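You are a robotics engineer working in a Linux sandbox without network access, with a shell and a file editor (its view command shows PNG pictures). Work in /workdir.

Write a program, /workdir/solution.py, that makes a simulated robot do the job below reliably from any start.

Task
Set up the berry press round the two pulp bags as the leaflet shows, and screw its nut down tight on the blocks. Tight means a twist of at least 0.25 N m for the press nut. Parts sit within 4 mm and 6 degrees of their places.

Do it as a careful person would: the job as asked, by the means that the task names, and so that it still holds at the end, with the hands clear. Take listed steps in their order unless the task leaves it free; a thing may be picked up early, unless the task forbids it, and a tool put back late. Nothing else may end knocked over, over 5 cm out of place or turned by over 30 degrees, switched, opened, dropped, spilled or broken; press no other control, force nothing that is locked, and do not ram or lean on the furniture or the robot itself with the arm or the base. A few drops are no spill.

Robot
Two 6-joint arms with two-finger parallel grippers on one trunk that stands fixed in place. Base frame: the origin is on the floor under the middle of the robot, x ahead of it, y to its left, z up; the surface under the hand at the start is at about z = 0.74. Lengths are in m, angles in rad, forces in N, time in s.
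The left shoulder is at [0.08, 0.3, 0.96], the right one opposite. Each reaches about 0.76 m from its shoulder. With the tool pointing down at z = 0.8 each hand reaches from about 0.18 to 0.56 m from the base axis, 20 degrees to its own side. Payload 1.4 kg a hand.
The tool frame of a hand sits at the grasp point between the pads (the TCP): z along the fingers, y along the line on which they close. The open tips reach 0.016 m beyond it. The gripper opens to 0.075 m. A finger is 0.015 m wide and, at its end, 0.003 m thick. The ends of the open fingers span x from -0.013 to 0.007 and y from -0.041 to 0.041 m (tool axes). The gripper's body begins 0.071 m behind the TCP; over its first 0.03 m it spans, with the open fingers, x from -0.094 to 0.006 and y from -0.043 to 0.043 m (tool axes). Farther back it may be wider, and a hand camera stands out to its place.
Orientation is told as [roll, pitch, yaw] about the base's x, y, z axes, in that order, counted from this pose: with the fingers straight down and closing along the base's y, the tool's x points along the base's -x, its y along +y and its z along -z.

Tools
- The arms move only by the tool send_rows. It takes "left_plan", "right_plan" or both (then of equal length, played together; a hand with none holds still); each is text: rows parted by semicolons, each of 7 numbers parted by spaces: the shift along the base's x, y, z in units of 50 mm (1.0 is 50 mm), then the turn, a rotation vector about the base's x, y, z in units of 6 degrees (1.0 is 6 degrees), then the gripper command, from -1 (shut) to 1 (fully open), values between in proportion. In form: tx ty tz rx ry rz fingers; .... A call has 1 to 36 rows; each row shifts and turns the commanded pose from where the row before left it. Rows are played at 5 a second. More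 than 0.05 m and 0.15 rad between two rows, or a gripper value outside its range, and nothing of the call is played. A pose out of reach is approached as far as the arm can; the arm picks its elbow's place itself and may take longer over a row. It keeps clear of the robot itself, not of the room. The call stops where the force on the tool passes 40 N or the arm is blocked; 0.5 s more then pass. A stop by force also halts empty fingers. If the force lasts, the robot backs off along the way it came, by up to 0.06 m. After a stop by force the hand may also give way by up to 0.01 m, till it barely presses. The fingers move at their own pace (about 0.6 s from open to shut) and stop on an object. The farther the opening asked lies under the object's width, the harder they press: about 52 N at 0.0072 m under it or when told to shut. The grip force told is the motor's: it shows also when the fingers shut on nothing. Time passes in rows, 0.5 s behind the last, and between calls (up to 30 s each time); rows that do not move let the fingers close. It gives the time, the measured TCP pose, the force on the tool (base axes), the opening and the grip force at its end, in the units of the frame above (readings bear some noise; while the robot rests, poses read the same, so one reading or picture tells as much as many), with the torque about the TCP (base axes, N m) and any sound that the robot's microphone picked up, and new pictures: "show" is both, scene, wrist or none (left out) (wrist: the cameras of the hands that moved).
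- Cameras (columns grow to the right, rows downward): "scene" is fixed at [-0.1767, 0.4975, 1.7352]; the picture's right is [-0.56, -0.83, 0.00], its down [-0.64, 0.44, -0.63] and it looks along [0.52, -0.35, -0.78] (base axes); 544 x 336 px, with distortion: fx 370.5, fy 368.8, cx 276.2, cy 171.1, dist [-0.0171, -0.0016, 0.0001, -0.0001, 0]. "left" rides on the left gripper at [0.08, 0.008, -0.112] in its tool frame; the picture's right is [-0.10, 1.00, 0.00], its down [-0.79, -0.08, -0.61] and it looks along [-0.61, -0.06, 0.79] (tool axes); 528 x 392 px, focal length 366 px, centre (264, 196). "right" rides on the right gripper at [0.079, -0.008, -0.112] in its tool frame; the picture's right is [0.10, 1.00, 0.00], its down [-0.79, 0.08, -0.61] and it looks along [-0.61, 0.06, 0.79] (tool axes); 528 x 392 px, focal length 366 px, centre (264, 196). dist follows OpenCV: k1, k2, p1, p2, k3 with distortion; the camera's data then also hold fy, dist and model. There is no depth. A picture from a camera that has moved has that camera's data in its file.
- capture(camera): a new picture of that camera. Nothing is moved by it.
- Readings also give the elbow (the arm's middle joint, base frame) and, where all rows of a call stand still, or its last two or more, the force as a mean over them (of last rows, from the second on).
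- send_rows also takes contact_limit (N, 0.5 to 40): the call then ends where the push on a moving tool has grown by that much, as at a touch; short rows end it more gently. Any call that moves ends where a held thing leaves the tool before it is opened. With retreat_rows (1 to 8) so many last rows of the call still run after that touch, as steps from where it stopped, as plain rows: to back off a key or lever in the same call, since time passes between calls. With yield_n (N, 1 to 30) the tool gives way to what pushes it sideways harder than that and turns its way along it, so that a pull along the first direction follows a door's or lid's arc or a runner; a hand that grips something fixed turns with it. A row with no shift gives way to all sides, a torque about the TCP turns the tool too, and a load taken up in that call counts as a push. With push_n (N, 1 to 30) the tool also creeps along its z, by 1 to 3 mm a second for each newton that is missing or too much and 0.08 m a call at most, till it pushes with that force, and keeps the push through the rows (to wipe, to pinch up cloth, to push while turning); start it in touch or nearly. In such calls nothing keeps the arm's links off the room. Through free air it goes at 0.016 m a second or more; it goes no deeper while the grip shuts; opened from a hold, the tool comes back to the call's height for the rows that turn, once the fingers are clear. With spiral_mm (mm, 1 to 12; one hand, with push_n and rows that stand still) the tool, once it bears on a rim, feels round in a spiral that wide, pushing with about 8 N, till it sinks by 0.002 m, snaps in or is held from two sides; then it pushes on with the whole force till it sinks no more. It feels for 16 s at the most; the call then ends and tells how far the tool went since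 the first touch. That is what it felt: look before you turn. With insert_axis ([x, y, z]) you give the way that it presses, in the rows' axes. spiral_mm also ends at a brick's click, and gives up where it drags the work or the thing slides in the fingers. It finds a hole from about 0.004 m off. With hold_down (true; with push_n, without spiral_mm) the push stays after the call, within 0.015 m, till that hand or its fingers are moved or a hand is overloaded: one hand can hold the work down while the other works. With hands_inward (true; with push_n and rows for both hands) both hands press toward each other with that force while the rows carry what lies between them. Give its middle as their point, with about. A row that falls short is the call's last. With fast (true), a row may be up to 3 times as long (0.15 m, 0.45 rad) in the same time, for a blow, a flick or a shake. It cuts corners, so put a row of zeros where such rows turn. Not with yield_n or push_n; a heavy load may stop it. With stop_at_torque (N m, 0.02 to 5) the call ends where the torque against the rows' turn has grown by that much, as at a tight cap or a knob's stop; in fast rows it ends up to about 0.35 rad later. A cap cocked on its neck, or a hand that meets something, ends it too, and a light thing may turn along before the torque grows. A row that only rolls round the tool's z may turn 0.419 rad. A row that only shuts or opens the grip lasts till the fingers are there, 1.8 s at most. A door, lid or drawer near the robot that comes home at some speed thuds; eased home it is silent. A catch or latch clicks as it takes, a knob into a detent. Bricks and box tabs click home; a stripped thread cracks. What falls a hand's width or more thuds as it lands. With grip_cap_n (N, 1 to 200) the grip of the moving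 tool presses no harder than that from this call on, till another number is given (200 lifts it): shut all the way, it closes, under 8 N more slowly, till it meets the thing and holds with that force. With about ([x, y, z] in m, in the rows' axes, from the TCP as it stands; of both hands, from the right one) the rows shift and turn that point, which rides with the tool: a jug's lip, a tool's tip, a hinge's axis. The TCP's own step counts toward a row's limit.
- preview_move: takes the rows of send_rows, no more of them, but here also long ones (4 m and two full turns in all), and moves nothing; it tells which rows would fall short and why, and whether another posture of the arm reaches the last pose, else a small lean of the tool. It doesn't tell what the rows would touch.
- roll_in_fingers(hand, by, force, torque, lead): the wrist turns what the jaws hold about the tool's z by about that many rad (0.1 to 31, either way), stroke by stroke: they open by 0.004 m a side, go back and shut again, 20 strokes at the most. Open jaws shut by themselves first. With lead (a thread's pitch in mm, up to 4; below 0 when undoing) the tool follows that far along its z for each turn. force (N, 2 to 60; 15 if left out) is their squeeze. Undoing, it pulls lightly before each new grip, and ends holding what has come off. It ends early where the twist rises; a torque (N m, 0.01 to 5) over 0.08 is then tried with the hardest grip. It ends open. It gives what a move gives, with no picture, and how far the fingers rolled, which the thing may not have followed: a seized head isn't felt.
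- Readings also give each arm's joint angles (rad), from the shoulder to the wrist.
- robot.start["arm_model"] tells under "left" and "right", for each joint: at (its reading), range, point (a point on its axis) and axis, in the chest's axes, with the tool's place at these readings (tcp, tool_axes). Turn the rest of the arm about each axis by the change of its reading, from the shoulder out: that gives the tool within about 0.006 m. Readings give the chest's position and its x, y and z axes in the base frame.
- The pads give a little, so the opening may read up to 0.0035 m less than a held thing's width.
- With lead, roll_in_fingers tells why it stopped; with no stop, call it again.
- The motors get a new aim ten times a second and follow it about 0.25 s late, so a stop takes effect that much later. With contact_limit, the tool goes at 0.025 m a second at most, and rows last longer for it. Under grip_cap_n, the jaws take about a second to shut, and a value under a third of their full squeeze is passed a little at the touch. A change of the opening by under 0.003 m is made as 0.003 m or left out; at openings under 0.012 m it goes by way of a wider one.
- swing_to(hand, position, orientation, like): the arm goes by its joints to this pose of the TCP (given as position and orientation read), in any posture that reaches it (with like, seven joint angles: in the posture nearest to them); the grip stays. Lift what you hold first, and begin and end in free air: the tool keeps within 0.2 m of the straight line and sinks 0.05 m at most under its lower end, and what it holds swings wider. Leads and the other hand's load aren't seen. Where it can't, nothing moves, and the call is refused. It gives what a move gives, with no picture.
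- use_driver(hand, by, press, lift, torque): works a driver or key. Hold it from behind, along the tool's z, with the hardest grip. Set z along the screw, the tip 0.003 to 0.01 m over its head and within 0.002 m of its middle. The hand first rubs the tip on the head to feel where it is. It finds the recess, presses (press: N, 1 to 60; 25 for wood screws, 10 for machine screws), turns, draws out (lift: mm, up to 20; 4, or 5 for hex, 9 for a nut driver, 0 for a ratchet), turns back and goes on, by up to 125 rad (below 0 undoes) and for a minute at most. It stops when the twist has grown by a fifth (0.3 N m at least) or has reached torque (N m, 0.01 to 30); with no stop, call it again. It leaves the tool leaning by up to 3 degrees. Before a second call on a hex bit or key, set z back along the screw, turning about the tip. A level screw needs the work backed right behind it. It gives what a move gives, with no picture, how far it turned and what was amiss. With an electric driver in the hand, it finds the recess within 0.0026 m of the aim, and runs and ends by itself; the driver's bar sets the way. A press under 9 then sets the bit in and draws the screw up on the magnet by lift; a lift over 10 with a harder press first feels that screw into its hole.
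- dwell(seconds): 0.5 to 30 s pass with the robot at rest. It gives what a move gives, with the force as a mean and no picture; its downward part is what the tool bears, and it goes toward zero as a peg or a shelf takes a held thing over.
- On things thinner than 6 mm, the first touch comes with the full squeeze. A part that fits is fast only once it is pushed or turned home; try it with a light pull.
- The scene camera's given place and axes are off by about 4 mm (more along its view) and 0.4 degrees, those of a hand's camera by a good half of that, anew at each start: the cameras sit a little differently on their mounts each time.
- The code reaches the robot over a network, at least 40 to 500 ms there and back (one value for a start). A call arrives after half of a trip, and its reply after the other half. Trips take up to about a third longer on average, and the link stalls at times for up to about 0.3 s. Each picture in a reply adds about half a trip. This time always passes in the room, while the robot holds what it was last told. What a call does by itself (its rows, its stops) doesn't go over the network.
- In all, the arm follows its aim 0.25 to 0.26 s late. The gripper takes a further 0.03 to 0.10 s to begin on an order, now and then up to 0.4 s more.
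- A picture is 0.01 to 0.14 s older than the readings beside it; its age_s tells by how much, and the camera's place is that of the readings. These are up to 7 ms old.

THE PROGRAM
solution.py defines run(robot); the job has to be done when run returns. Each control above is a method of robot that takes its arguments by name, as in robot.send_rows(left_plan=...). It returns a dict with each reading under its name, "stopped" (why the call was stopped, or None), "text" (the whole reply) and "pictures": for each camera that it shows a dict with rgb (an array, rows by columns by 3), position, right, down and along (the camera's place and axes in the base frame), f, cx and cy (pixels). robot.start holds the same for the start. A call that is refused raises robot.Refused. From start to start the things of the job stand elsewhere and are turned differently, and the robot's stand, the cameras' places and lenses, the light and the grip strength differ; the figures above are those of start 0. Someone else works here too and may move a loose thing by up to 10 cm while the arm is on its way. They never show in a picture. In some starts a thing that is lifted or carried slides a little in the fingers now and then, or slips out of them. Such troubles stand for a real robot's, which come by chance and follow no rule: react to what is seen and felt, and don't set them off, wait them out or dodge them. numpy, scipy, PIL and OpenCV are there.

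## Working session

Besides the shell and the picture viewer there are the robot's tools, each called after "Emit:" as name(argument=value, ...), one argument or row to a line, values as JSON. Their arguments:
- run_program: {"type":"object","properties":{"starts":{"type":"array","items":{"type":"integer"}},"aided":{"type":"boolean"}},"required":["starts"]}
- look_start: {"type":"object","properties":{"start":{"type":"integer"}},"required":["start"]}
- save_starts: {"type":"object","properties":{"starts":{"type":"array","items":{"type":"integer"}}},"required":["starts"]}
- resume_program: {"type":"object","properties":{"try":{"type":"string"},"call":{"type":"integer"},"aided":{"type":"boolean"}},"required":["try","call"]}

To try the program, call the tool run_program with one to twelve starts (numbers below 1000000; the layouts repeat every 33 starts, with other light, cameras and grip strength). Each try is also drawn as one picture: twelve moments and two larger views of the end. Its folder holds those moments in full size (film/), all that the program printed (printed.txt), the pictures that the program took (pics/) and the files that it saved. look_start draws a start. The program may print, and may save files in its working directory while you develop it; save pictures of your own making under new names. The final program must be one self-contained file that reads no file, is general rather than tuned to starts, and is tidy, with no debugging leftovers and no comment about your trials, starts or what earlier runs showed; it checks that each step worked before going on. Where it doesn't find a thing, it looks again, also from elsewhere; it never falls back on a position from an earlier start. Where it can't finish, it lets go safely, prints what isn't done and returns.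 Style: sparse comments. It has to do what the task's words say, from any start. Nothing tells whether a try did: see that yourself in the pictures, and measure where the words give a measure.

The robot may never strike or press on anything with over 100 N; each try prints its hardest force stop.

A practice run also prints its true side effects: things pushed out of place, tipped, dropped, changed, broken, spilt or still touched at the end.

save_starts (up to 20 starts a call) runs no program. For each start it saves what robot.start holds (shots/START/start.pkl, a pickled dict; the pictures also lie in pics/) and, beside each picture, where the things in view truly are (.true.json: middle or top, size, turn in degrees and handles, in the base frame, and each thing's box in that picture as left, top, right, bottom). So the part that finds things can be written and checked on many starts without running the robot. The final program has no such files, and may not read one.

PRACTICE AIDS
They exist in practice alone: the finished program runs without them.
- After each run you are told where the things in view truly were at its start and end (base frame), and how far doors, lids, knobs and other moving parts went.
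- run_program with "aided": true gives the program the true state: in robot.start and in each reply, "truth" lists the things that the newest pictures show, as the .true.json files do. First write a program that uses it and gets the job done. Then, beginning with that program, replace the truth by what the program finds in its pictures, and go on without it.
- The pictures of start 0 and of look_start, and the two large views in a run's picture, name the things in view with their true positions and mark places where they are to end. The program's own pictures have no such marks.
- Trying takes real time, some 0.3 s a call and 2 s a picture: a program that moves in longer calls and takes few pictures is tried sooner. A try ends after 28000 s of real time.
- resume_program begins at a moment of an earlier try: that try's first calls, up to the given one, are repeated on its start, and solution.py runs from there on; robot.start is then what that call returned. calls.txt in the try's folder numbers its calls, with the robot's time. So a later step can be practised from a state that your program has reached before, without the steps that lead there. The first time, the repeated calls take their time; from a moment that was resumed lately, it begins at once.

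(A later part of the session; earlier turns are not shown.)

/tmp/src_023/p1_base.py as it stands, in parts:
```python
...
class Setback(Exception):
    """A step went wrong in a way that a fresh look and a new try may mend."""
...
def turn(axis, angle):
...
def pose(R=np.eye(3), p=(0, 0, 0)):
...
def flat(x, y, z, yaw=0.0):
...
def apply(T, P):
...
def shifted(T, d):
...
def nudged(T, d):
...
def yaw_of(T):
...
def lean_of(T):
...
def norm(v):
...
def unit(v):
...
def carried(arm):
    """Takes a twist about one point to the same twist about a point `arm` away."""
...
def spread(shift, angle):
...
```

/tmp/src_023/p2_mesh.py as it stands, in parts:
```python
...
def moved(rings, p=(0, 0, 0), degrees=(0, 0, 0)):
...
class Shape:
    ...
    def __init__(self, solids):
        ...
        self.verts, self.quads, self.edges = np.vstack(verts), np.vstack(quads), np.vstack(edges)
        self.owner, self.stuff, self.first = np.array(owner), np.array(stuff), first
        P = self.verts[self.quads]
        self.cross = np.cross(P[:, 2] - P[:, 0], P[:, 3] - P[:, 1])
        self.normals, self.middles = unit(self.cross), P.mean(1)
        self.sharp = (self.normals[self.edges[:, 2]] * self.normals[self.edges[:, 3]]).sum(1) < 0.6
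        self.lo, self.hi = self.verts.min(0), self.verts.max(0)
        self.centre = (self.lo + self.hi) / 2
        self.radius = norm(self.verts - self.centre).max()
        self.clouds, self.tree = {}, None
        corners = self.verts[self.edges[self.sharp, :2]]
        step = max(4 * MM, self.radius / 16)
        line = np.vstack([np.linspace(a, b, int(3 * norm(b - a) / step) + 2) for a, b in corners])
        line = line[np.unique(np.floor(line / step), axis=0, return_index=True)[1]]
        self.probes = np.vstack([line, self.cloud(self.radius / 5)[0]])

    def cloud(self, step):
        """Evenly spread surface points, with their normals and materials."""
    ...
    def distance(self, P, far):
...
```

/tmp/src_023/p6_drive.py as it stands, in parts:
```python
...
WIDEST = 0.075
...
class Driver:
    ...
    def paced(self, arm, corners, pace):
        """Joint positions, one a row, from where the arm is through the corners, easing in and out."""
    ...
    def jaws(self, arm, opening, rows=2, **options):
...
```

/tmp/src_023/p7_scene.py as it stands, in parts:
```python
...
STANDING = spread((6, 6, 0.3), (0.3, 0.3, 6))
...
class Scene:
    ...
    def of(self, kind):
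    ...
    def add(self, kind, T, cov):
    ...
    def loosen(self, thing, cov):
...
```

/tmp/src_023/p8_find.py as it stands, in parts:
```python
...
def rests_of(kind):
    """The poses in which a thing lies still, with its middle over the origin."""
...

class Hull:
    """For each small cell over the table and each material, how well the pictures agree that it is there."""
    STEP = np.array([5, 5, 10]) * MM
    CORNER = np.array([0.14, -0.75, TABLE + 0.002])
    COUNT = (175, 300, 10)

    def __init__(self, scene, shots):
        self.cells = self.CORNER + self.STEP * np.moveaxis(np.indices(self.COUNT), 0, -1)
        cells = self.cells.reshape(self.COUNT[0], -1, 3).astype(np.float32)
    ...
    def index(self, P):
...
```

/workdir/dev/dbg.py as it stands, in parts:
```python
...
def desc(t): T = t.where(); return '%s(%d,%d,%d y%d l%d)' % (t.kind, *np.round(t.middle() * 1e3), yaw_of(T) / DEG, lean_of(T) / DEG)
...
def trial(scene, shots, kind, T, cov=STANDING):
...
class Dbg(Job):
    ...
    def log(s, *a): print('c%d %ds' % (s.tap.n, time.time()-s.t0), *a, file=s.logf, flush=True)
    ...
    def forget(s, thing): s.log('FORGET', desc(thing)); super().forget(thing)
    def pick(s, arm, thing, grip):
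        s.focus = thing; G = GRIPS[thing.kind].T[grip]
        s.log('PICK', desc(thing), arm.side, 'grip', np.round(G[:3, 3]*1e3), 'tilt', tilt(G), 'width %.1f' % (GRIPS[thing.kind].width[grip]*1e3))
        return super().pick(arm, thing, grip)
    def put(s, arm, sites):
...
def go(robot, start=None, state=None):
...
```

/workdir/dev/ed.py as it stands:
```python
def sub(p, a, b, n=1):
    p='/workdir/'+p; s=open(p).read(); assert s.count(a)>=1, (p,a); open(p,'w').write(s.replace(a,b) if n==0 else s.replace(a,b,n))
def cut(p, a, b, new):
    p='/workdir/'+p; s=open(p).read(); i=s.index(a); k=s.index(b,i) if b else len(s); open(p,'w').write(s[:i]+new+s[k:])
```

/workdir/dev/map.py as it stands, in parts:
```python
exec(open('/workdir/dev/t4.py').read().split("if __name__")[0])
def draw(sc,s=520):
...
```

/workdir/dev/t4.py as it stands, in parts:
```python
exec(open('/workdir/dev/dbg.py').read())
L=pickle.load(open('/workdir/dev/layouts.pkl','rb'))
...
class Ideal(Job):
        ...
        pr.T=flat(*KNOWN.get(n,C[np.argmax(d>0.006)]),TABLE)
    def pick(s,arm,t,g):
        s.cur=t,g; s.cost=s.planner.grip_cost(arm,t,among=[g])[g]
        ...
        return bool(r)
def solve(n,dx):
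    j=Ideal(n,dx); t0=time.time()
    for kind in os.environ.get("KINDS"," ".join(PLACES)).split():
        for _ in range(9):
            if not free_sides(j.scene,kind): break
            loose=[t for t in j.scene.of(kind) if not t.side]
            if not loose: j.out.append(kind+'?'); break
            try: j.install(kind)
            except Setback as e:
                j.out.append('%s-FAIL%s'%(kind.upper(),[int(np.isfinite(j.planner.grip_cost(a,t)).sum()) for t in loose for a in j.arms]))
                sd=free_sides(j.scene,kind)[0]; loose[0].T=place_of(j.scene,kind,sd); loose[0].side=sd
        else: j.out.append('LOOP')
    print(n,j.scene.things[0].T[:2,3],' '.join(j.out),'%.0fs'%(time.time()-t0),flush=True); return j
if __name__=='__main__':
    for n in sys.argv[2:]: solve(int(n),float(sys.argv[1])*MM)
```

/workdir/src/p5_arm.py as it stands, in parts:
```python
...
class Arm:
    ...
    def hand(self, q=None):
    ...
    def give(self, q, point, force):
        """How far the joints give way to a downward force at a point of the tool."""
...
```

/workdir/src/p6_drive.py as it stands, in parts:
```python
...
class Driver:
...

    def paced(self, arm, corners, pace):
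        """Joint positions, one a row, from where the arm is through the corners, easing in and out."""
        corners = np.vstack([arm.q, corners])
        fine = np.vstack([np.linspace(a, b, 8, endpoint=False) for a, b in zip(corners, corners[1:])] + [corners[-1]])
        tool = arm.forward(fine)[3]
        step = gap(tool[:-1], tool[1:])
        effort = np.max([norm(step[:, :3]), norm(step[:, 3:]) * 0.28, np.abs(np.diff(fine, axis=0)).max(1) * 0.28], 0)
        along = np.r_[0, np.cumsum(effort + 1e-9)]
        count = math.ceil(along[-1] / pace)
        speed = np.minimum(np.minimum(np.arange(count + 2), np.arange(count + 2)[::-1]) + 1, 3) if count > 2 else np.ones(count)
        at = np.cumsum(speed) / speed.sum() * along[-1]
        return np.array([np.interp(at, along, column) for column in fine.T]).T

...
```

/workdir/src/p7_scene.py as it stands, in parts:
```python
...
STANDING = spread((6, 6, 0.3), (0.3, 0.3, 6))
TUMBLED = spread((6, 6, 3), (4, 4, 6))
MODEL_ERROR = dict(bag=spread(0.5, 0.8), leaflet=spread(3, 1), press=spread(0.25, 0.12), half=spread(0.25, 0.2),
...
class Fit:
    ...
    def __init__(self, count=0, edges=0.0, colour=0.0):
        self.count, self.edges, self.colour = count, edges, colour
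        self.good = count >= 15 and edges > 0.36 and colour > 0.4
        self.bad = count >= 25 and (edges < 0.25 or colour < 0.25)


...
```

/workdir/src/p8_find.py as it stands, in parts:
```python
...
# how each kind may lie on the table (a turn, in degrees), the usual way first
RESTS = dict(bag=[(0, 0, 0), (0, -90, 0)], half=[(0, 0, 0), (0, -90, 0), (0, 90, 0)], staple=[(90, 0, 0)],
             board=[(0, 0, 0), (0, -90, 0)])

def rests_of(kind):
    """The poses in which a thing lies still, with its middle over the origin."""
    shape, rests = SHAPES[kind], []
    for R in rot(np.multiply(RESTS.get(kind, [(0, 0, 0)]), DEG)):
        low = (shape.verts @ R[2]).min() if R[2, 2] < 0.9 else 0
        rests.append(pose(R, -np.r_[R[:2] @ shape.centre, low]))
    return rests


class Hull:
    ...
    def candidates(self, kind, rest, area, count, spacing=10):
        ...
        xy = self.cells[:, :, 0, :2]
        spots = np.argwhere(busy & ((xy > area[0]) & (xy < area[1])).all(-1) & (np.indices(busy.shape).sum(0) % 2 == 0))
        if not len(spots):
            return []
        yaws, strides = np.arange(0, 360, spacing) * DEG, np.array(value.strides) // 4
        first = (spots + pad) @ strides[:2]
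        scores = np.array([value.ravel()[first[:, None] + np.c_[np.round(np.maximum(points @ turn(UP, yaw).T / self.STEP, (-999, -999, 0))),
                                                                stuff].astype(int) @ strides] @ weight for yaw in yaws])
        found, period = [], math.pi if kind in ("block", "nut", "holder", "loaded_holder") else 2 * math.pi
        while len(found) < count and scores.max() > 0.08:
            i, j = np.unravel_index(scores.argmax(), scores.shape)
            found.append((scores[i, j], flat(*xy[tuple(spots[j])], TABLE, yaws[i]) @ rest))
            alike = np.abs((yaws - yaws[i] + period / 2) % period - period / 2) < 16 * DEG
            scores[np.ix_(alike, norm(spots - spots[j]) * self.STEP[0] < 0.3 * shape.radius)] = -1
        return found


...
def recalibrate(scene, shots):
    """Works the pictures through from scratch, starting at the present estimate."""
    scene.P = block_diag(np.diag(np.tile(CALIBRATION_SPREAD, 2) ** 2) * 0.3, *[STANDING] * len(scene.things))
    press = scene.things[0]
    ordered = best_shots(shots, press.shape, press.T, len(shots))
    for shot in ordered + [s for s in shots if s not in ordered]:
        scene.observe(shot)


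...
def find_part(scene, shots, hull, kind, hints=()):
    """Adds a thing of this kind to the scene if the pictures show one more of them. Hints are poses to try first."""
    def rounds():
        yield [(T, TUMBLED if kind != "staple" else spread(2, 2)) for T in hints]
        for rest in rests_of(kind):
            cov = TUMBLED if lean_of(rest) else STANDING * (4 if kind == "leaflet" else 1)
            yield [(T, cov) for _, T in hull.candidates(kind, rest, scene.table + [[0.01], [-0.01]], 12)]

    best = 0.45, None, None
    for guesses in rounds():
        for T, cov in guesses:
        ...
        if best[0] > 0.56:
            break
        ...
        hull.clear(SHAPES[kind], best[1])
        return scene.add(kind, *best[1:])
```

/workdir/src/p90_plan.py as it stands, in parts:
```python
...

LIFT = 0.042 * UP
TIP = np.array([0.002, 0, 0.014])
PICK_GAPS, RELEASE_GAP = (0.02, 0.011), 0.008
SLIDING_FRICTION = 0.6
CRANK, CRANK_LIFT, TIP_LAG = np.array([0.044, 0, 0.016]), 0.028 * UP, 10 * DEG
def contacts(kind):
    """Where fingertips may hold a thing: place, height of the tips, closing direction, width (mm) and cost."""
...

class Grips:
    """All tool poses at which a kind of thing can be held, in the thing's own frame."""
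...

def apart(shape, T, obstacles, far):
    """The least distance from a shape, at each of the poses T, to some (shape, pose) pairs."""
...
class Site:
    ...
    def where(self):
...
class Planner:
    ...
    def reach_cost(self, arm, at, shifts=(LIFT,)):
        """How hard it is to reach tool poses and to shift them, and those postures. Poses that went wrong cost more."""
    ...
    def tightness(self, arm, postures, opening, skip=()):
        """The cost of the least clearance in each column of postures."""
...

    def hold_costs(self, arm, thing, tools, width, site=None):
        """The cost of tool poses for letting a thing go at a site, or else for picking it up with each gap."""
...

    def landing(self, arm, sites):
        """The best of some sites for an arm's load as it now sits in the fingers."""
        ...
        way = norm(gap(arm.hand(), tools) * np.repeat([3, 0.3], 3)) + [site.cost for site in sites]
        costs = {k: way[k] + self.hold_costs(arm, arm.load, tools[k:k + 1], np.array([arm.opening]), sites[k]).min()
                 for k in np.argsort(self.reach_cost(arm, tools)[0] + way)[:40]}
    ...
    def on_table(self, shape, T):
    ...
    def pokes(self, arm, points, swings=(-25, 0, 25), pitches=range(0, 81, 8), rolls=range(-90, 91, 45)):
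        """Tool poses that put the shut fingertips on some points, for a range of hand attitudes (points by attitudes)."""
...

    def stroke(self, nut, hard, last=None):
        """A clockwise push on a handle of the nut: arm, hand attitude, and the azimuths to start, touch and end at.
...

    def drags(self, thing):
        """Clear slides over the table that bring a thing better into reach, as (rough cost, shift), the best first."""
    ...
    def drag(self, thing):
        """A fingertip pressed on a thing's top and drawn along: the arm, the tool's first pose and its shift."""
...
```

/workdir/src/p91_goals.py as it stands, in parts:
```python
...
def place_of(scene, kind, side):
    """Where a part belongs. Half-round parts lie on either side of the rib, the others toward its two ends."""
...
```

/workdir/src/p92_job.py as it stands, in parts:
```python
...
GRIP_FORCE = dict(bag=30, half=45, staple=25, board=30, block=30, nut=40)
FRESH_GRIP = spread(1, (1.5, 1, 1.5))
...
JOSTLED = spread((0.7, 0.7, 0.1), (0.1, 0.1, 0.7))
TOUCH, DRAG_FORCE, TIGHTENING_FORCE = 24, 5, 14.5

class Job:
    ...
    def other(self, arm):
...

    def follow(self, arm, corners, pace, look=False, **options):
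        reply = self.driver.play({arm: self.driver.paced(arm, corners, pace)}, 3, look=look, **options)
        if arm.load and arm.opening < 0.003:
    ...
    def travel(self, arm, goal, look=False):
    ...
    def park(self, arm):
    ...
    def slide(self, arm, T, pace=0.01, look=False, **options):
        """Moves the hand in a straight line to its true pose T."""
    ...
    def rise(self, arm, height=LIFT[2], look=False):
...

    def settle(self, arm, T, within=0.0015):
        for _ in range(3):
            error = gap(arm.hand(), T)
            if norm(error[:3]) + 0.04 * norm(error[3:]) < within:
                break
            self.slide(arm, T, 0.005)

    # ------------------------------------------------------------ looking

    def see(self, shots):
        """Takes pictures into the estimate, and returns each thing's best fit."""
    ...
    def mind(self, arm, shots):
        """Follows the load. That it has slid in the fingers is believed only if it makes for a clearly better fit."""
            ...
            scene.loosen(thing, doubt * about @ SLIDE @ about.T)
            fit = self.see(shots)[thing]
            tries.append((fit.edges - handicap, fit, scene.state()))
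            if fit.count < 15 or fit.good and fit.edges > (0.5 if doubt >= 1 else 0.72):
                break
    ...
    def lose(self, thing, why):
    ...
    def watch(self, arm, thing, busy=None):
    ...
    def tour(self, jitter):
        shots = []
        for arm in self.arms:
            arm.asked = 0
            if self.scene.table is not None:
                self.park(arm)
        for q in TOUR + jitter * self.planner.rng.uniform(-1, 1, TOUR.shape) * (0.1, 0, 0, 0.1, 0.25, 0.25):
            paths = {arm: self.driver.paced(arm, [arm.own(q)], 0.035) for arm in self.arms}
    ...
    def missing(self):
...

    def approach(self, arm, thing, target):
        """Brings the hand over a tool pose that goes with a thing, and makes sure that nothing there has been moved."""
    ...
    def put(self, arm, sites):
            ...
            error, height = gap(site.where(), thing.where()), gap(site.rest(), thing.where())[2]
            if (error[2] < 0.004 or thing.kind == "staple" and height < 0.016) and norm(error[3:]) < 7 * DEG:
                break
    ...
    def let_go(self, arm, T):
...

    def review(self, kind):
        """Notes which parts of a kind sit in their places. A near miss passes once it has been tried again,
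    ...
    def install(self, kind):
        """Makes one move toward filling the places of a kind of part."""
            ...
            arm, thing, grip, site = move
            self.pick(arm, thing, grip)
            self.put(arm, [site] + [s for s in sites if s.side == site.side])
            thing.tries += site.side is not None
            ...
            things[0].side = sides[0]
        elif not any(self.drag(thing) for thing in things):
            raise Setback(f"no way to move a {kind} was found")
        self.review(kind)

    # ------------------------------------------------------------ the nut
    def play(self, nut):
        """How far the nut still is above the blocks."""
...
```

```bash
cd /workdir; cp -r src /tmp/src_024; cat > /tmp/e.py <<'E'
import sys; sys.path.insert(0,'/workdir/dev')
from ed import *
# mass centre
sub('src/p2_mesh.py','''        self.radius = norm(self.verts - self.centre).max()
''','''        self.radius = norm(self.verts - self.centre).max()
        self.balance = 0.75 * np.average(self.middles, 0, (self.cross * self.middles).sum(1))
''')
# rests
cut('src/p8_find.py','RESTS = dict','\n\n\ndef rests_of','''RESTS = dict(bag=[(0, 0, 0), (0, -90, 0), (0, 90, 0)], half=[(0, 0, 0), (0, 90, 0), (0, -90, 0), (0, 180, 0)],
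             staple=[(90, 0, 0), (180, 0, 0), (0, 90, 0)], nut=[(0, 0, 0), (180, 0, 0), (119.5, 0, 0)],
             board=[(0, 0, 0), (0, 180, 0), (0, 133, 0), (0, -126, 0), (0, -90, 0)])''')
sub('src/p8_find.py','''found, period = [], math.pi if kind in ("block", "nut", "holder", "loaded_holder") else 2 * math.pi''',
 '''found, period = [], math.pi if kind in ("block", "nut", "holder", "loaded_holder") and not lean_of(rest) else 2 * math.pi''')
sub('src/p8_find.py','''*[STANDING] * len(scene.things))''','''*[FITTED] * len(scene.things))''')
sub('src/p8_find.py','''        return scene.add(kind, *best[1:])''','''        return scene.add(kind, *best[1:])


def count_staves(scene, shots):
    """A basket half looks much the same when it is turned by one stave, so the neighbouring poses are tried too."""
    for half in scene.of("half"):
        scene.things.remove(half)
        tried = [trial(scene, shots, "half", half.T @ flat(0, 0, 0, k * (STAVES[1] - STAVES[0]) * DEG), FITTED) for k in (0, -1, 1)]
        scene.things.append(half)
        score, T = max(tried, key=lambda option: option[0])
        if score > tried[0][0] + 0.03:
            scene.put(half, T, FITTED)''')
sub('src/p7_scene.py','''TUMBLED =''','''FITTED = spread((5, 5, 0.3), (0.3, 0.3, 2.5))
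TUMBLED =''')
sub('src/p92_job.py','''                self.see(shots)
            if not self.missing()''','''                self.see(shots)
            count_staves(scene, shots)
            if not self.missing()''')

# grips
cut('src/p90_plan.py','class Grips:','def apart','''def upright_grips(kind):
    """Tool poses that close on the contacts from above, at every tilt, with their widths and costs."""
    tip = SHAPES["finger_a"].cloud(MM)[0]
    tip = tip[tip[:, 2] > -0.006] * (1, 0, 1)
    tilts = np.arange(-84, 85, 4 if kind == "staple" else 7)
    for (point, closing, width, cost), tilt, sign in itertools.product(contacts(kind), tilts, (1, -1)):
        y, z = sign * closing, turn(closing, tilt * DEG) @ -UP
        R = np.c_[np.cross(y, z), y, z]
        pad = tip @ R.T
        pad = pad[pad[:, 2] - pad[:, 2].min() < SHAPES[kind].hi[2] - point[2] * MM]
        middle = np.r_[(pad.min(0) + pad.max(0))[:2] / 2, pad[:, 2].min()]
        yield pose(R, np.multiply(point, MM) - middle), width * MM, cost + (tilt / 50) ** 2


def any_grips(kind):
    """Tool poses that pinch a thing between two facing surfaces, from any side, with their widths and costs."""
    shape, rng = SHAPES[kind], np.random.default_rng(0)
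    P, N, _ = shape.cloud(shape.radius / 12)
    for i in rng.integers(len(P), size=6000):
        depth = (P[i] - P) @ N[i]
        facing = (N @ N[i] < -0.94) & (depth > 0.004) & (depth < 0.064) & (norm(P[i] - P - np.outer(depth, N[i])) < shape.radius / 16)
        if facing.any():
            width, x = depth[facing].max(), unit(np.cross(N[i], rng.normal(size=3)))
            z, middle = np.cross(x, N[i]), P[i] - N[i] * width / 2
            yield pose(np.c_[x, N[i], z], middle - 0.007 * z), width, (norm(middle - shape.balance) / 0.04) ** 2


class Grips:
    """Those of some tool poses, in a thing's own frame, at which the hand is clear of the thing."""

    def __init__(self, kind, rows, shifts=(0,)):
        self.T, self.width, self.cost = map(np.array, zip(*rows))
        for shift, (name, side) in itertools.product(shifts, (("finger_a", 1), ("finger_b", -1), ("palm", 0), ("left_camera", 0))):
            S = self.T @ pose(p=np.outer(self.width + RELEASE_GAP, side * Y / 2) + shift)
            free = SHAPES[kind].distance(apply(S, SHAPES[name].probes), 0.003).min(1) > 0.002
            self.T, self.width, self.cost = self.T[free], self.width[free], self.cost[free]


GRIPS = {kind: Grips(kind, upright_grips(kind)) for kind in WEIGHT}


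''')
sub('src/p90_plan.py','''LIFT = 0.042 * UP
''','''LIFT, BACK_OFF = 0.042 * UP, -0.042 * UP
''')
sub('src/p90_plan.py','''SLIDING_FRICTION = 0.6''','''SLIDING_FRICTION = 0.7''')
cut('src/p90_plan.py','    def hold_costs','    def landing','''    def hold_costs(self, arm, thing, tools, width, shifts=(LIFT,), gaps=PICK_GAPS):
        """The cost of holding a thing at tool poses that are reached by some shifts, for each gap beside the fingers."""
        reach, q = self.reach_cost(arm, tools, shifts)
        q = np.concatenate([q, [q[0] + share * (q[1] - q[0]) for share in (0.25, 0.5)]])
        costs = np.full((len(gaps), len(tools)), np.inf)
        for k, spare in enumerate(gaps):
            ok = reach + k < costs.min(0)
            costs[k, ok] = reach[ok] + k + self.tightness(arm, q[:, ok], np.minimum(width[ok] + spare, WIDEST), [thing])
        return costs

    def grip_cost(self, arm, thing, site=None, at=None, among=slice(None)):
        """The cost of each grip for putting a thing at a site, or else for picking it up (were it `at` another pose)."""
        grips = GRIPS[thing.kind]
        tools = (site.where() if site else thing.where() if at is None else at) @ grips.T
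        cost, way = np.full(len(tools), np.inf), (site.entry, [RELEASE_GAP]) if site else ()
        cost[among] = self.hold_costs(arm, thing, tools[among], grips.width[among], *way).min(0)
        return cost + (site.cost if site else np.where(np.abs(tools[:, 2, 1]) < 0.27, grips.cost, np.inf))

''')
sub('src/p90_plan.py','''np.array([arm.opening]), sites[k]).min()''','''np.array([arm.opening]), sites[k].entry, [RELEASE_GAP]).min()''')
cut('src/p90_plan.py','    def drags',None,'''    def righting(self, thing):
        """For a thing that has tumbled: arm, grip, width, and a pose over the table from which it tips onto its foot."""
        shape, count = thing.shape, 3000
        grips = Grips(thing.kind, any_grips(thing.kind), (0, BACK_OFF / 3, BACK_OFF))
        x, y, z, yaw, heading, tilt = self.rng.uniform((0.28, -0.45, 0, 0, 0, 0), (0.58, 0.45, 0.016, 6.3, 6.3, 0.9), (count, 6)).T
        R, steeper = (turn(UP, yaw) @ rot(turn(UP, heading) @ X * a[:, None]) @ rests_of(thing.kind)[0][:3, :3] for a in (tilt, tilt + 10 * DEG))
        height, more = (((shape.balance - shape.verts) @ S[:, 2].T).max(0) for S in (R, steeper))
        T = pose(R, np.c_[x, y, TABLE + 0.002 + z + height] - R @ shape.balance)
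        ok = (more > height) & self.on_table(shape, T)
        ok[ok] = apart(shape, T[ok], self.obstacles([thing]), 0.036) > 0.035
        T, fall = T[ok], 60 * (height + z - height.min())[ok]
        best = np.inf, None
        for arm in self.scene.arms:
            costs = lambda tools, width, gaps: self.hold_costs(arm, thing, tools, width, [tools[:, :3, :3] @ BACK_OFF, LIFT], gaps).min(0)
            taking = grips.cost + costs(thing.where() @ grips.T, grips.width, PICK_GAPS)
            for k in np.argsort(taking)[:min(np.isfinite(taking).sum(), 120)]:
                tools = T @ grips.T[k]
                cost = taking[k] + fall + 2 * tools[:, 2, 1] ** 2
                near = np.argsort(cost + self.reach_cost(arm, tools)[0] + 20 * (tools[:, 2, 2] > 0))[:12]
                near = near[cost[near] < best[0]]
                if len(near):
                    cost = cost[near] + costs(tools[near], np.full(len(near), grips.width[k]), [RELEASE_GAP])
                    best = min(best, (cost.min(), (arm, grips.T[k], grips.width[k], T[near[cost.argmin()]])), key=lambda option: option[0])
        return best[1]

    def touches(self, thing):
        """Where a fingertip can push a thing's side or draw its top along without tipping it: points, normals, directions."""
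        T = thing.where()
        P, N, _ = thing.shape.cloud(0.006)
        P, N, middle = apply(T, P), N @ T[:3, :3].T, apply(T, thing.shape.balance)
        base = cv2.convexHull(np.float32(P[P[:, 2] < P[:, 2].min() + 0.002, :2]))
        top = P[(N[:, 2] > 0.9) & (P[:, 2] > P[:, 2].max() - 0.002)]
        for way in turn(UP, np.arange(0, 360, 15) * DEG) @ X if len(top) else ():
            point = top[np.argmin((top - middle) @ way + 3 * np.abs(np.cross(top - middle, way)[:, 2]))] + 0.004 * way
            pressure = 0.8 * point + 0.2 * middle + SLIDING_FRICTION * (point[2] - TABLE) * way
            if cv2.pointPolygonTest(base, tuple(pressure[:2]), True) > 0:
                yield point, UP, way
        sides = np.flatnonzero((np.abs(N[:, 2]) < 0.2) & (np.abs(P[:, 2] - TABLE - 0.02) < 0.004))
        for k, slant in itertools.product(self.rng.permutation(sides)[:40], (-20, 0, 20)):
            if cv2.pointPolygonTest(base, tuple((P[k] + 0.012 * N[k])[:2]), False) < 0:
                yield P[k], N[k], turn(UP, slant * DEG) @ unit(N[k] * (-1, -1, 0))

    def slides(self, thing):
        """The clear poses that a thing takes as a fingertip moves it over the table, each with its touch and travel."""
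        point, normal, way = map(np.array, zip(*self.touches(thing)))
        shape, obstacles, step = thing.shape, self.obstacles([thing]), 0.01
        T, live = np.repeat(thing.where()[None], len(point), 0), np.full(len(point), True)
        least = min(apart(shape, T[:1], obstacles, 0.02)[0] - 0.002, 0.012)
        span = np.where(normal[:, 2] > 0.9, 1, 0.55 * shape.radius)[:, None] ** 2
        for n in range(1, 21):
            middle = apply(T, shape.balance)
            lever = (point + (n - 1) * step * way - middle) * (1, 1, 0)
            shift = step * unit(span * way + lever * (lever * way).sum(1, keepdims=True))
            spin = np.cross(lever, shift) / span
            share = step / norm(shift + np.cross(spin, lever))[:, None]
            R = rot(spin * share) @ T[:, :3, :3]
            T = pose(R, middle + shift * share - R @ shape.balance)
            facing = (R @ thing.where()[:3, :3].T @ normal[..., None])[..., 0]
            live &= ((facing[:, 2] > 0.9) | ((facing * shift).sum(1) < -0.75 * step)) & self.on_table(shape, T)
            live[live] = apart(shape, T[live], obstacles, 0.02) > least
            yield from ((T[k], point[k], normal[k], n * step * way[k]) for k in np.flatnonzero(live) if n % 2 == 0)

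    def shove(self, thing):
        """How to bring a thing within reach: arm, first tool pose, its shift, whether it is on top, and the outcome."""
        slides, grips, arms = list(self.slides(thing)), GRIPS[thing.kind], self.scene.arms
        T = np.array([thing.where()] + [slide[0] for slide in slides])
        tools = T[:, None] @ grips.T[np.argsort(grips.cost * self.rng.random(len(grips.T)))[:80]]
        reach = np.min([self.reach_cost(arm, tools)[0] for arm in arms], 0)
        far = np.min([norm(apply(T, thing.shape.centre)[:, :2] - arm.foot[:2]) for arm in arms], 0)
        remote = 5 * np.minimum(np.sort(reach)[:, :20], 2).mean(1) + 10 * np.maximum(far - 0.5, 0)
        rough = remote[1:] + [6 * norm(slide[3]) for slide in slides] - 40 * apart(thing.shape, T[1:], self.obstacles([thing]), 0.04)
        best = np.inf, None
        for k in np.argsort(rough)[:150]:
            (end, point, normal, shift), options = slides[k], []
            if rough[k] > best[0] - 1.5:
                break
            on_top = normal[2] > 0.9
            for arm in arms:
                first = point + 0.016 * normal * (not on_top)
                tools = self.pokes(arm, np.linspace(first, point + shift, 6), pitches=range(8, 65, 8))
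                cost, q = self.reach_cost(arm, tools)
                cost = cost.max(0) + 0.5 * (1 + tools[0, :, 2, 2])
                for postures, skip in ((q[:, 0], [thing] * int(on_top)), (np.concatenate([q[0, 1:], q[1, -1:]]), [thing])):
                    ok = rough[k] + cost < best[0]
                    cost[ok] += 0.5 * self.tightness(arm, postures[:, ok], 0.0, skip)
                options.append((rough[k] + cost.min(), (arm, tools[0, cost.argmin()], point + shift - first, on_top, end)))
            cost, plan = min(options, key=lambda option: option[0])
            if cost < best[0]:
                grip = min(self.grip_cost(arm, thing, at=end).min() for arm in arms)
                cost += 0.5 * min(grip, 12 if remote[k + 1] < remote[0] - 0.3 else np.inf)
                best = min(best, (cost, plan), key=lambda option: option[0])
        return best[1]
''')

# job
cut('src/p92_job.py','    def settle','    # ------------------------------------------------------------ looking','''    def settle(self, arm, T, within=0.0015):
        for tries in range(4):
            error = gap(arm.hand(), T)
            if tries > 1 and norm(error[:3]) > 0.007:
                raise Setback(f"the {arm.side} hand is blocked")
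            if tries == 3 or norm(error[:3]) + 0.04 * norm(error[3:]) < within:
                break
            self.slide(arm, T, 0.005)

''')
cut('src/p92_job.py','    def approach','    def put','''    def approach(self, arm, thing, target, above=LIFT):
        """Brings the hand over a tool pose that goes with a thing, and makes sure that nothing there has been moved."""
        self.park(self.other(arm))
        self.scene.loosen(thing, spread((3, 3, 0), (0, 0, 2)))
        fits = self.see(self.travel(arm, arm.reach(shifted(target(), above)), True))
        if not fits[thing].good and not fits[thing].bad:
            fits[thing] = self.see(self.watch(self.other(arm), thing, arm.reach(target())))[thing]
        for near, fit in fits.items():
            loose = near.kind in GRIPS and not near.side and norm(near.middle() - thing.middle()) < 0.15
            if not fit.good if near is thing else loose and fit.gone:
                self.lose(near, "is not where it was")
        self.settle(arm, shifted(target(), above), 0.003)

    def pick(self, arm, thing, grip, width, above=LIFT):
        target = lambda: thing.T @ grip
        costs = self.planner.hold_costs(arm, thing, target()[None], width[None], [above])
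        arm.asked = min(width + PICK_GAPS[costs.argmin()], WIDEST)
        self.approach(arm, thing, target, above)
        shots = self.slide(arm, target(), 0.007, True, contact_limit=TOUCH)
        if norm(gap(arm.hand(), target())[:3]) > 0.008:
            raise Setback(f"the {arm.side} hand can't get down to the {thing.kind}")
        if self.see(shots)[thing].gone:
            self.lose(thing, "is not where it was")
        self.settle(arm, target(), 0.002)
        self.driver.jaws(arm, 0, 6, grip_cap_n=GRIP_FORCE[thing.kind])
        if abs(arm.opening - width) > 0.008 or arm.opening < 0.003:
            self.driver.jaws(arm, width + PICK_GAPS[-1], 4)
            self.lose(thing, "was not gripped")
        along_pads = gap(pose(), inv(target()) @ arm.hand()) * (1, 0, 1, 0, 1, 0)
        held = inv(grip @ nudged(pose(), along_pads))
        arm.load, about = thing, carried(held[:3, 3])
        self.scene.put(thing, held, about @ FRESH_GRIP @ about.T, arm)
        self.mind(arm, self.rise(arm, look=True))

''')
sub('src/p7_scene.py','''        self.bad = count >= 25 and (edges < 0.25 or colour < 0.25)
''','''        self.gone = count >= 25 and colour < 0.25
        self.bad = self.gone or count >= 25 and edges < 0.25
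''')
sub('src/p92_job.py','''        for _ in range(3):
            self.mind(arm, both(self.slide(arm, target(site.entry[-1]), look=True)))''','''        for allowed in (0.004, 0.006, 0.008):
            self.mind(arm, both(self.slide(arm, target(site.entry[-1]), look=True)))''')
sub('src/p92_job.py','if (error[2] < 0.004 or','if (error[2] < allowed or')
cut('src/p92_job.py','    def drag','    def review','''    def set_upright(self, thing):
        """Takes a thing that has tumbled and lets it go low over the table, so that it tips back onto its foot."""
        plan = self.planner.righting(thing)
        if plan:
            arm, grip, width, T = plan
            self.pick(arm, thing, grip, width, (thing.T @ grip)[:3, :3] @ BACK_OFF)
            self.mind(arm, self.travel(arm, arm.reach(shifted(T @ inv(thing.T), LIFT)), True))
            self.slide(arm, T @ inv(thing.T), 0.007, free=False)
            self.let_go(arm, thing.where())
            self.slide(arm, arm.hand() @ pose(p=BACK_OFF), 0.005, free=False)
            self.rise(arm)
        return bool(plan)

    def shove(self, thing):
        """Pushes or draws a thing that can't be gripped where it lies to a better place."""
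        plan = self.planner.shove(thing)
        if plan:
            arm, tool, shift, on_top, outcome = plan
            touch, arm.asked = inv(thing.T) @ tool, 0
            self.approach(arm, thing, lambda: thing.T @ touch)
            self.slide(arm, shifted(thing.T @ touch, 0.004 * UP * on_top), 0.007, free=False)
            q = arm.reach(shifted(thing.T @ touch, np.linspace(0, 1, 9)[:, None] * shift))
            q += arm.give(q, TIP, DRAG_FORCE * on_top)
            self.follow(arm, q[:1], 0.005, free=False)
            self.follow(arm, q, 0.006, free=False, origin=q[0])
            self.slide(arm, shifted(arm.hand(), -0.006 * unit(shift) * (not on_top) + 0.01 * UP), free=False)
            self.rise(arm)
            thing.T = outcome
        return bool(plan)

''')
sub('src/p92_job.py','''    def follow(self, arm, corners, pace, look=False, **options):
        reply = self.driver.play({arm: self.driver.paced(arm, corners, pace)}, 3, look=look, **options)''','''    def follow(self, arm, corners, pace, look=False, origin=None, **options):
        reply = self.driver.play({arm: self.driver.paced(arm, corners, pace, origin)}, 3, look=look, **options)''')
sub('src/p6_drive.py','''    def paced(self, arm, corners, pace):
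        """Joint positions, one a row, from where the arm is through the corners, easing in and out."""
        corners = np.vstack([arm.q, corners])''','''    def paced(self, arm, corners, pace, origin=None):
        """Joint positions, one a row, from the origin (or where the arm is) through the corners, easing in and out."""
        corners = np.vstack([arm.q if origin is None else origin, corners])''')
sub('src/p92_job.py','''            self.pick(arm, thing, grip)
''','''            self.pick(arm, thing, GRIPS[kind].T[grip], GRIPS[kind].width[grip])
''')
sub('src/p92_job.py','''        elif not any(self.drag(thing) for thing in things):
            raise Setback(f"no way to move a {kind} was found")
        self.review(kind)
''','''        else:
            self.ready(things)
        self.review(kind)

    def ready(self, things):
        """Makes one of some things fit to be gripped, and looks for it again."""
        for thing in things:
            upright = abs(rests_of(thing.kind)[0][2, :3] @ thing.T[2, :3]) > 0.97 and (thing.kind == "staple" or thing.T[2, 2] > 0)
            lying = apply(thing.T, thing.shape.verts)[:, 2].min() < TABLE + 0.0025
            if (not upright or not lying) and self.set_upright(thing) or lying and self.shove(thing):
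                self.forget(thing)
                return self.survey()
        raise Setback(f"no way to move a {things[0].kind} was found")
''')
sub('src/p92_job.py','TOUCH, DRAG_FORCE, TIGHTENING_FORCE = 24, 5, 14.5','TOUCH, DRAG_FORCE, TIGHTENING_FORCE = 24, 12, 14.5')
sub('src/p92_job.py','''        for arm in self.arms:
            if arm.load:
                self.rise(arm)
                site''','''        for arm in self.arms:
            arm.bias = np.zeros(6)
            if arm.load:
                self.rise(arm)
                site''')
# dev
sub('dev/dbg.py','''    def pick(s, arm, thing, grip):
        s.focus = thing; G = GRIPS[thing.kind].T[grip]''','''    def pick(s, arm, thing, G, width, *a):
        s.focus = thing''')
sub('dev/dbg.py','''(GRIPS[thing.kind].width[grip]*1e3))
        return super().pick(arm, thing, grip)''','''(width*1e3))
        return super().pick(arm, thing, G, width, *a)''')
cut('dev/dbg.py','    def drag','    def stroke','''    def shove(s, thing):
        s.focus = thing; s.log('SHOVE', desc(thing)); r = super().shove(thing); s.log('SHOVED', r, desc(thing)); return r
    def set_upright(s, thing):
        s.focus = thing; s.log('SHOVE-UPRIGHT', desc(thing)); r = super().set_upright(thing); s.log('SHOVED', r, desc(thing)); return r
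''')
cut('dev/t4.py','    def pick','def solve','''    def pick(s,arm,t,G,w):
        g=int(np.abs(GRIPS[t.kind].T-G).sum((1,2)).argmin()); s.cur=t,g; s.cost=s.planner.grip_cost(arm,t,among=[g])[g]
    def put(s,arm,sites):
        (t,g),site=s.cur,sites[0]; c=s.planner.grip_cost(arm,t,site,among=[g])[g]
        s.out.append('%s%s%s%d(%.0f,%.0f)'%(t.kind[:3],('+%.1f'%site.cost if site.cost else '') if site.side else '~',arm.side[0].upper(),tilt(GRIPS[t.kind].T[g]),s.cost,c)); t.T=site.rest()
    def forget(s,t): pass
    def survey(s): pass
    def shove(s,t):
        t0=time.time(); r=s.planner.shove(t)
        if r: s.out.append('%s%s(%d,%d,tilt%d,turn%d,%.0fs)'%('DRAG' if r[3] else 'PUSH',r[0].side[0],*r[2][:2]*1e3,tilt(r[1]),gap(t.T,r[4])[5]/DEG,time.time()-t0)); t.T=r[4]
        return bool(r)
    def set_upright(s,t):
        t0=time.time(); r=s.planner.righting(t)
        if r:
            a,G,w,T=r; R0=rests_of(t.kind)[0]; L=math.acos(min(T[2,:3]@R0[2,:3],1)); s.out.append('RIGHT%s(w%d,tilt%d->%d,close%.1f,lean%d,%.0fs)'%(a.side[0],w*1e3,tilt(t.T@G),tilt(T@G),(T@G)[2,1],L/DEG,time.time()-t0))
            t.T=flat(*apply(T,t.shape.centre)[:2],TABLE,yaw_of(T))@R0
        return bool(r)
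''')
E
python /tmp/e.py; export OMP_NUM_THREADS=1 OPENBLAS_NUM_THREADS=1; (KINDS="bag" python dev/t4.py 0 26 10 22 27 12 &  KINDS="block" python dev/t4.py 0 11 21; wait)
```

```text
26 [ 0.54 -0.07] bagR42(3,0) PUSHr(89,-32,tilt48,turn-51,4s) bagR49(4,1) 9s
10 [ 0.49 -0.02] bagL49(8,0) PUSHr(38,-64,tilt40,turn-36,7s) bag~R28(1,0) bagL49(3,0) 13s
11 [0.54 0.03] bloL56(3,0) DRAGr(-42,-42,tilt56,turn0,7s) PUSHr(20,-93,tilt40,turn39,14s) bloR49(3,0) 37s
22 [ 0.49 -0.02] bagL49(3,0) DRAGr(-31,-115,tilt32,turn0,22s) bagR49(3,1) 26s
27 [0.54 0.03] bagR49(3,0) DRAGr(-90,-155,tilt48,turn0,1s) bag~R35(1,0) bagL49(3,0) 6s
21 [ 0.54 -0.02] bloR56(3,0) DRAGr(-154,-41,tilt56,turn0,2s) bloR42(4,1) 18s
12 [ 0.49 -0.12] bagL49(3,0) DRAGr(-84,-84,tilt40,turn0,1s) bag~R35(1,0) bagR49(2,1) 6s
```

```bash
cd /workdir; export OMP_NUM_THREADS=1 OPENBLAS_NUM_THREADS=1; cat > dev/t12.py <<'E'
exec(open('/workdir/dev/t4.py').read().split("if __name__")[0])
rng=np.random.default_rng(int(sys.argv[1]))
for kind in sys.argv[2:]:
  for r,rest in enumerate(rests_of(kind)):
    if r==0 and kind!='staple': continue
    for rep in range(2):
        n=int(rng.integers(33)); j=Ideal(n,0); sc=j.scene
        for k in list(PLACES)[:list(PLACES).index(kind)]:
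            for t,sd in zip(sc.of(k),(1,-1)): t.T=place_of(sc,k,sd); t.side=sd
        t=sc.of(kind)[0]
        for _ in range(500):
            T=flat(*(t.middle()[:2]+rng.normal(0,0.05,2)),TABLE,rng.uniform(0,6.3))@rest
            if j.planner.on_table(t.shape,T) and apart(t.shape,T[None],j.planner.obstacles([t]),0.01)[0]>0.006: break
        t.T=T; t0=time.time(); d=desc(t)
        if len(sc.of(kind))>1: o=sc.of(kind)[1]; o.T=place_of(sc,kind,1); o.side=1
        for _ in range(6):
            if t.side: break
            try: j.install(kind)
            except Setback as e: j.out.append('FAIL'); break
        print(n,r,d,' '.join(j.out),'%.0fs'%(time.time()-t0),flush=True)
E
(timeout 550 python dev/t12.py 0 board nut > /tmp/o1 2>&1 & timeout 550 python dev/t12.py 0 bag half staple > /tmp/o2 2>&1; wait); cat /tmp/o1 /tmp/o2
```

```text
28 1 board(308,187,758 y-174 l180) FAIL 26s
21 1 board(395,205,758 y38 l180) FAIL 32s
32 2 board(336,264,757 y114 l133) RIGHTr(w13,tilt47->42,close-0.6,lean51,5s) boaR56(1,0) 6s
24 2 board(304,188,757 y-27 l133) RIGHTl(w13,tilt50->54,close0.6,lean49,5s) boaL56(2,0) 6s
13 3 board(393,220,759 y179 l126) RIGHTl(w13,tilt41->60,close0.8,lean33,5s) boaL56(1,0) 7s
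0 3 board(310,193,759 y-68 l126) RIGHTl(w13,tilt41->60,close0.8,lean33,5s) boaL56(1,0) 6s
13 4 board(342,254,767 y129 l89) RIGHTl(w35,tilt22->56,close-0.8,lean38,6s) boa~L7(0,0) boaR42(1,1) 11s
16 4 board(306,287,767 y-145 l89) RIGHTl(w35,tilt13->58,close0.8,lean33,6s) boaL56(1,0) 7s
16 1 nut(341,-43,758 y-43 l180) FAIL 74s
Traceback (most recent call last):
  File "/workdir/dev/t12.py", line 10, in <module>
    t=sc.of(kind)[0]
      ~~~~~~~~~~~^^^
IndexError: list index out of range
28 1 bag(594,-178,766 y5 l89) FAIL 228s
21 1 bag(451,-186,766 y-141 l89) RIGHTr(w61,tilt4->58,close0.8,lean37,4s) bag~R0(0,0) bagR49(2,1) 8s
32 2 bag(573,-73,766 y-65 l89) RIGHTr(w61,tilt24->69,close-0.8,lean35,3s) bagR49(2,1) 5s
24 2 bag(629,-305,766 y12 l89) DRAGr(-40,0,tilt24,turn0,10s) RIGHTr(w61,tilt41->56,close-0.7,lean46,5s) bag~L0(0,0) bagR49(2,1) 23s
25 1 half(534,-419,777 y-164 l89) hal~R35(2,0) halR7(0,0) 3s
24 1 half(464,-258,777 y10 l89) RIGHTr(w24,tilt20->78,close-0.2,lean29,10s) halR28(0,0) 11s
0 2 half(372,-377,777 y-137 l89) RIGHTr(w8,tilt61->62,close0.0,lean1,7s) halR14(0,0) 9s
4 2 half(629,-467,777 y-5 l89) PUSHr(75,-7,tilt24,turn26,15s) RIGHTr(w11,tilt88->22,close-0.0,lean0,9s) halR7(1,0) 36s
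12 3 half(543,-490,787 y-39 l180) FAIL 34s
22 3 half(549,-319,787 y9 l180) FAIL 33s
```

```bash
cd /workdir; cat > /tmp/e.py <<'E'
import sys; sys.path.insert(0,'/workdir/dev')
from ed import *
cut('src/p90_plan.py','    def righting','    def touches','''    def righting(self, thing):
        """For a thing that has tumbled: arm, grip, width, and a pose over the table from which it tips more upright."""
        shape, count, best = thing.shape, 20000, (np.inf, None)
        grips = Grips(thing.kind, any_grips(thing.kind), (0, BACK_OFF / 3, BACK_OFF))
        ups, height, outcome = tipping(thing.kind)
        outcome = np.where(outcome < upset(thing.kind, thing.T[2, :3]) - 20 * DEG, 4 * outcome + 40 * height, np.inf)
        hand = np.vstack([SHAPES[name].verts for name in ("palm", "left_camera")])
        attitudes = pose(Rotation.from_quat(self.rng.normal(size=(count, 4))).as_matrix(),
                         self.rng.uniform((0.28, -0.45, TABLE + 0.04), (0.6, 0.45, TABLE + 0.04), (count, 3)))
        for arm in self.scene.arms:
            costs = lambda tools, width, gaps: self.hold_costs(arm, thing, tools, width, [tools[:, :3, :3] @ BACK_OFF, LIFT], gaps).min(0)
            taking = grips.cost + costs(thing.T @ grips.T, grips.width, PICK_GAPS)
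            tools = attitudes[np.isfinite(self.reach_cost(arm, attitudes)[0])]
            lowest = (tools[:, 2, :3] @ hand.T).min(1)
            for k in np.argsort(taking)[:min(np.isfinite(taking).sum(), 120)]:
                T = tools @ inv(grips.T[k])
                up = ups.query(T[:, 2, :3])[1]
                lower = apply(T, shape.balance)[:, 2] - height[up] - TABLE - 0.004
                fall = np.maximum(lower - lowest - 0.03, 0)
                T = shifted(T, np.outer(fall - lower, UP))
                cost = taking[k] + outcome[up] + 120 * fall + 2 * tools[:, 2, 1] ** 2
                near = np.argsort(cost)[:60]
                near = near[(cost[near] < best[0] - 0.3) & self.on_table(shape, T[near])]
                near = near[apart(shape, T[near], self.obstacles([thing]), 0.041) > 0.04][:15]
                if len(near):
                    cost = cost[near] + costs(T[near] @ grips.T[k], np.full(len(near), grips.width[k]), [RELEASE_GAP])
                    best = min(best, (cost.min(), (arm, grips.T[k], grips.width[k], T[near[cost.argmin()]])), key=lambda option: option[0])
        return best[1]

''')
sub('src/p8_find.py','''class Hull:''','''def upset(kind, up):
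    """How far a thing is turned from its usual rest, if `up` is the upward direction in its own frame."""
    alike = up @ rests_of(kind)[0][2, :3]
    if kind in ("staple", "block"):
        alike = norm(up[..., 1:]) if kind == "block" else np.abs(alike)
    return np.arccos(np.clip(alike, -1, 1))


def tipping(kind):
    """For all upward directions (a tree): the height of a thing's balance point, and how upset it may end if let go."""
    shape, n = SHAPES[kind], np.arange(4000) + 0.5
    z, turns = 1 - 2 * n / len(n), n * math.pi * (3 - math.sqrt(5))
    ups = cKDTree(np.c_[np.sqrt(1 - z * z) * np.cos(turns), np.sqrt(1 - z * z) * np.sin(turns), z])
    height, near = ((shape.balance - shape.verts) @ ups.data.T).max(0), ups.query(ups.data, 30)[1]
    end = near[np.arange(len(n)), height[near[:, :12]].argmin(1)]
    for _ in range(8):
        end = end[end]
    return ups, height, upset(kind, ups.data[end])[near].max(1)


class Hull:''')
sub('src/p92_job.py','''            upright = abs(rests_of(thing.kind)[0][2, :3] @ thing.T[2, :3]) > 0.97 and (thing.kind == "staple" or thing.T[2, 2] > 0)
            lying = apply(thing.T, thing.shape.verts)[:, 2].min() < TABLE + 0.0025
            if (not upright or not lying) and self.set_upright(thing) or lying and self.shove(thing):''','''            lying = apply(thing.T, thing.shape.verts)[:, 2].min() < TABLE + 0.0025
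            if lying and (upset(thing.kind, thing.T[2, :3]) > 30 * DEG and self.set_upright(thing) or self.shove(thing)):''')
cut('dev/t4.py',"            a,G,w,T=r;","        return bool(r)\ndef solve",'''            a,G,w,T=r; ups,h,o=tipping(t.kind); k=ups.query(T[2,:3])[1]; R0=min(rests_of(t.kind),key=lambda R:abs(upset(t.kind,R[2,:3])-o[k]))
            s.out.append('RIGHT%s(w%d,tilt%d->%d,close%.1f,lean%d->%d,fall%d,%.0fs)'%(a.side[0],w*1e3,tilt(t.T@G),tilt(T@G),(T@G)[2,1],upset(t.kind,T[2,:3])/DEG,o[k]/DEG,(apply(T,t.shape.verts)[:,2].min()-TABLE)*1e3,time.time()-t0))
            t.T=flat(*apply(T,t.shape.centre)[:2],TABLE,yaw_of(T))@R0
''')
sub('dev/t12.py',"        n=int(rng.integers(33)); j=Ideal(n,0); sc=j.scene\n","        while 1:\n            n=int(rng.integers(33)); j=Ideal(n,0); sc=j.scene\n            if sc.of(kind): break\n")
E
python /tmp/e.py; export OMP_NUM_THREADS=1 OPENBLAS_NUM_THREADS=1; (timeout 500 python dev/t12.py 0 board nut > /tmp/o1 2>&1 & timeout 500 python dev/t12.py 1 half staple bag > /tmp/o2 2>&1; wait); cat /tmp/o1 /tmp/o2
```

```text
28 1 board(308,187,758 y-174 l180) RIGHTl(w54,tilt36->70,close0.1,lean74->2,fall3,3s) boaL56(1,0) 5s
21 1 board(395,205,758 y38 l180) RIGHTl(w54,tilt52->54,close-0.2,lean74->2,fall3,2s) boaL42(1,1) 3s
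32 2 board(336,264,757 y114 l133) RIGHTl(w13,tilt54->27,close-0.4,lean63->2,fall3,2s) boaL49(1,1) 3s
24 2 board(304,188,757 y-27 l133) RIGHTl(w13,tilt56->25,close0.4,lean65->2,fall4,2s) boaL28(2,1) 3s
13 3 board(393,220,759 y179 l126) RIGHTl(w13,tilt41->63,close0.9,lean29->2,fall4,3s) boaL42(1,1) 4s
0 3 board(310,193,759 y-68 l126) RIGHTl(w13,tilt41->63,close0.9,lean29->2,fall4,2s) boaL42(1,1) 3s
13 4 board(342,254,767 y129 l89) RIGHTl(w35,tilt22->60,close-0.8,lean33->2,fall4,2s) boa~L0(0,0) boaL56(1,0) 5s
16 4 board(306,287,767 y-145 l89) RIGHTl(w35,tilt1->54,close0.8,lean35->2,fall4,2s) boaL42(1,1) 3s
16 1 nut(341,-43,758 y-43 l180) FAIL 77s
2 1 nut(339,21,758 y162 l180) FAIL 21s
1 2 nut(300,-40,764 y32 l119) RIGHTr(w35,tilt40->41,close-0.5,lean56->1,fall4,2s) nutR28(0,0) 9s
19 2 nut(367,35,764 y72 l119) RIGHTl(w5,tilt53->33,close-0.5,lean57->1,fall4,2s) nutL42(1,0) 7s
15 1 half(673,-292,777 y-17 l89) RIGHTr(w10,tilt32->98,close0.1,lean21->2,fall92,2s) halL42(1,0) 4s
16 1 half(632,-285,777 y-61 l89) RIGHTr(w8,tilt16->92,close-0.2,lean11->2,fall4,2s) halL21(1,0) 4s
8 2 half(587,-357,777 y-88 l89) RIGHTr(w8,tilt61->65,close0.1,lean5->2,fall4,2s) halR14(0,0) 4s
13 2 half(602,-359,777 y-75 l89) RIGHTr(w8,tilt85->36,close0.1,lean10->2,fall4,2s) halR14(0,0) 4s
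4 3 half(654,-428,787 y-34 l180) RIGHTr(w10,tilt42->43,close0.2,lean95->89,fall4,2s) hal~R28(2,0) halR7(0,0) 5s
10 3 half(497,-295,787 y90 l180) RIGHTr(w11,tilt28->58,close-0.2,lean94->90,fall3,2s) hal~R28(2,0) halR14(0,0) 5s
2 0 staple(457,-218,745 y-12 l89) DRAGr(135,-36,tilt8,turn0,38s) staR52(5,0) 51s
9 0 staple(238,-176,745 y-175 l89) staR52(6,0) 9s
32 1 staple(505,-102,762 y170 l180) RIGHTr(w4,tilt9->54,close0.2,lean44->0,fall4,3s) DRAGr(-193,-51,tilt8,turn0,1s) staR52(5,0) 25s
24 1 staple(232,-242,762 y101 l180) RIGHTr(w4,tilt11->58,close-0.1,lean52->0,fall3,3s) DRAGr(-173,-100,tilt8,turn0,12s) staR52(5,0) 40s
15 2 staple(313,-200,757 y-61 l89) RIGHTl(w10,tilt29->41,close0.4,lean68->0,fall3,3s) DRAGl(-173,99,tilt8,turn0,1s) staL52(5,0) 25s
7 2 staple(272,-253,757 y59 l89) RIGHTr(w10,tilt30->44,close0.3,lean69->0,fall3,3s) DRAGr(-173,-46,tilt8,turn0,2s) staR52(5,0) 32s
4 1 bag(523,-247,766 y64 l89) RIGHTr(w61,tilt45->68,close-0.9,lean25->2,fall4,4s) bag~R21(0,0) bagR42(3,0) 7s
12 1 bag(702,-216,766 y94 l89) RIGHTr(w61,tilt40->68,close-0.9,lean25->2,fall4,1s) bag~R21(0,0) bagL49(3,1) 5s
```

```bash
cd /workdir; export OMP_NUM_THREADS=1 OPENBLAS_NUM_THREADS=1; cat > /tmp/a.py <<'E'
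exec(open('/workdir/dev/t4.py').read().split("if __name__")[0])
j=Ideal(2,0); t=j.scene.of('nut')[0]; t.T=flat(.339,.021,TABLE,162*DEG)@rests_of('nut')[1]
rows=list(any_grips('nut')); g=Grips('nut',rows,(0,BACK_OFF/3,BACK_OFF)); print(len(rows),len(g.T),np.histogram(g.width*1e3,[0,7,12,20,36,70])[0])
tools=t.T@g.T
for a in j.arms:
    c=j.planner.hold_costs(a,t,tools,g.width,[tools[:,:3,:3]@BACK_OFF,LIFT]).min(0); ok=np.isfinite(c); print(ok.sum(),[(int(w*1e3),tilt(T)) for w,T in zip(g.width[ok],tools[ok])][:30])
ups,h,o=tipping('nut'); L=upset('nut',ups.data)
for lo in range(50,180,10): m=(L>lo*DEG)&(L<(lo+10)*DEG); print(lo,np.histogram(o[m]/DEG,[0,20,130,181])[0],end='; ')
E
python /tmp/a.py
```

```text
5264 1010 [275  78 166 491   0]
0 []
0 []
50 [246  40   0]; 60 [111 205   0]; 70 [ 69 268   0]; 80 [ 36 311   0]; 90 [  4 336   7]; 100 [  0 282  55]; 110 [  0 220  96]; 120 [  0 156 130]; 130 [  0  27 219]; 140 [  0   0 200]; 150 [  0   0 147]; 160 [ 0  0 91]; 170 [ 0  0 30]; 
```

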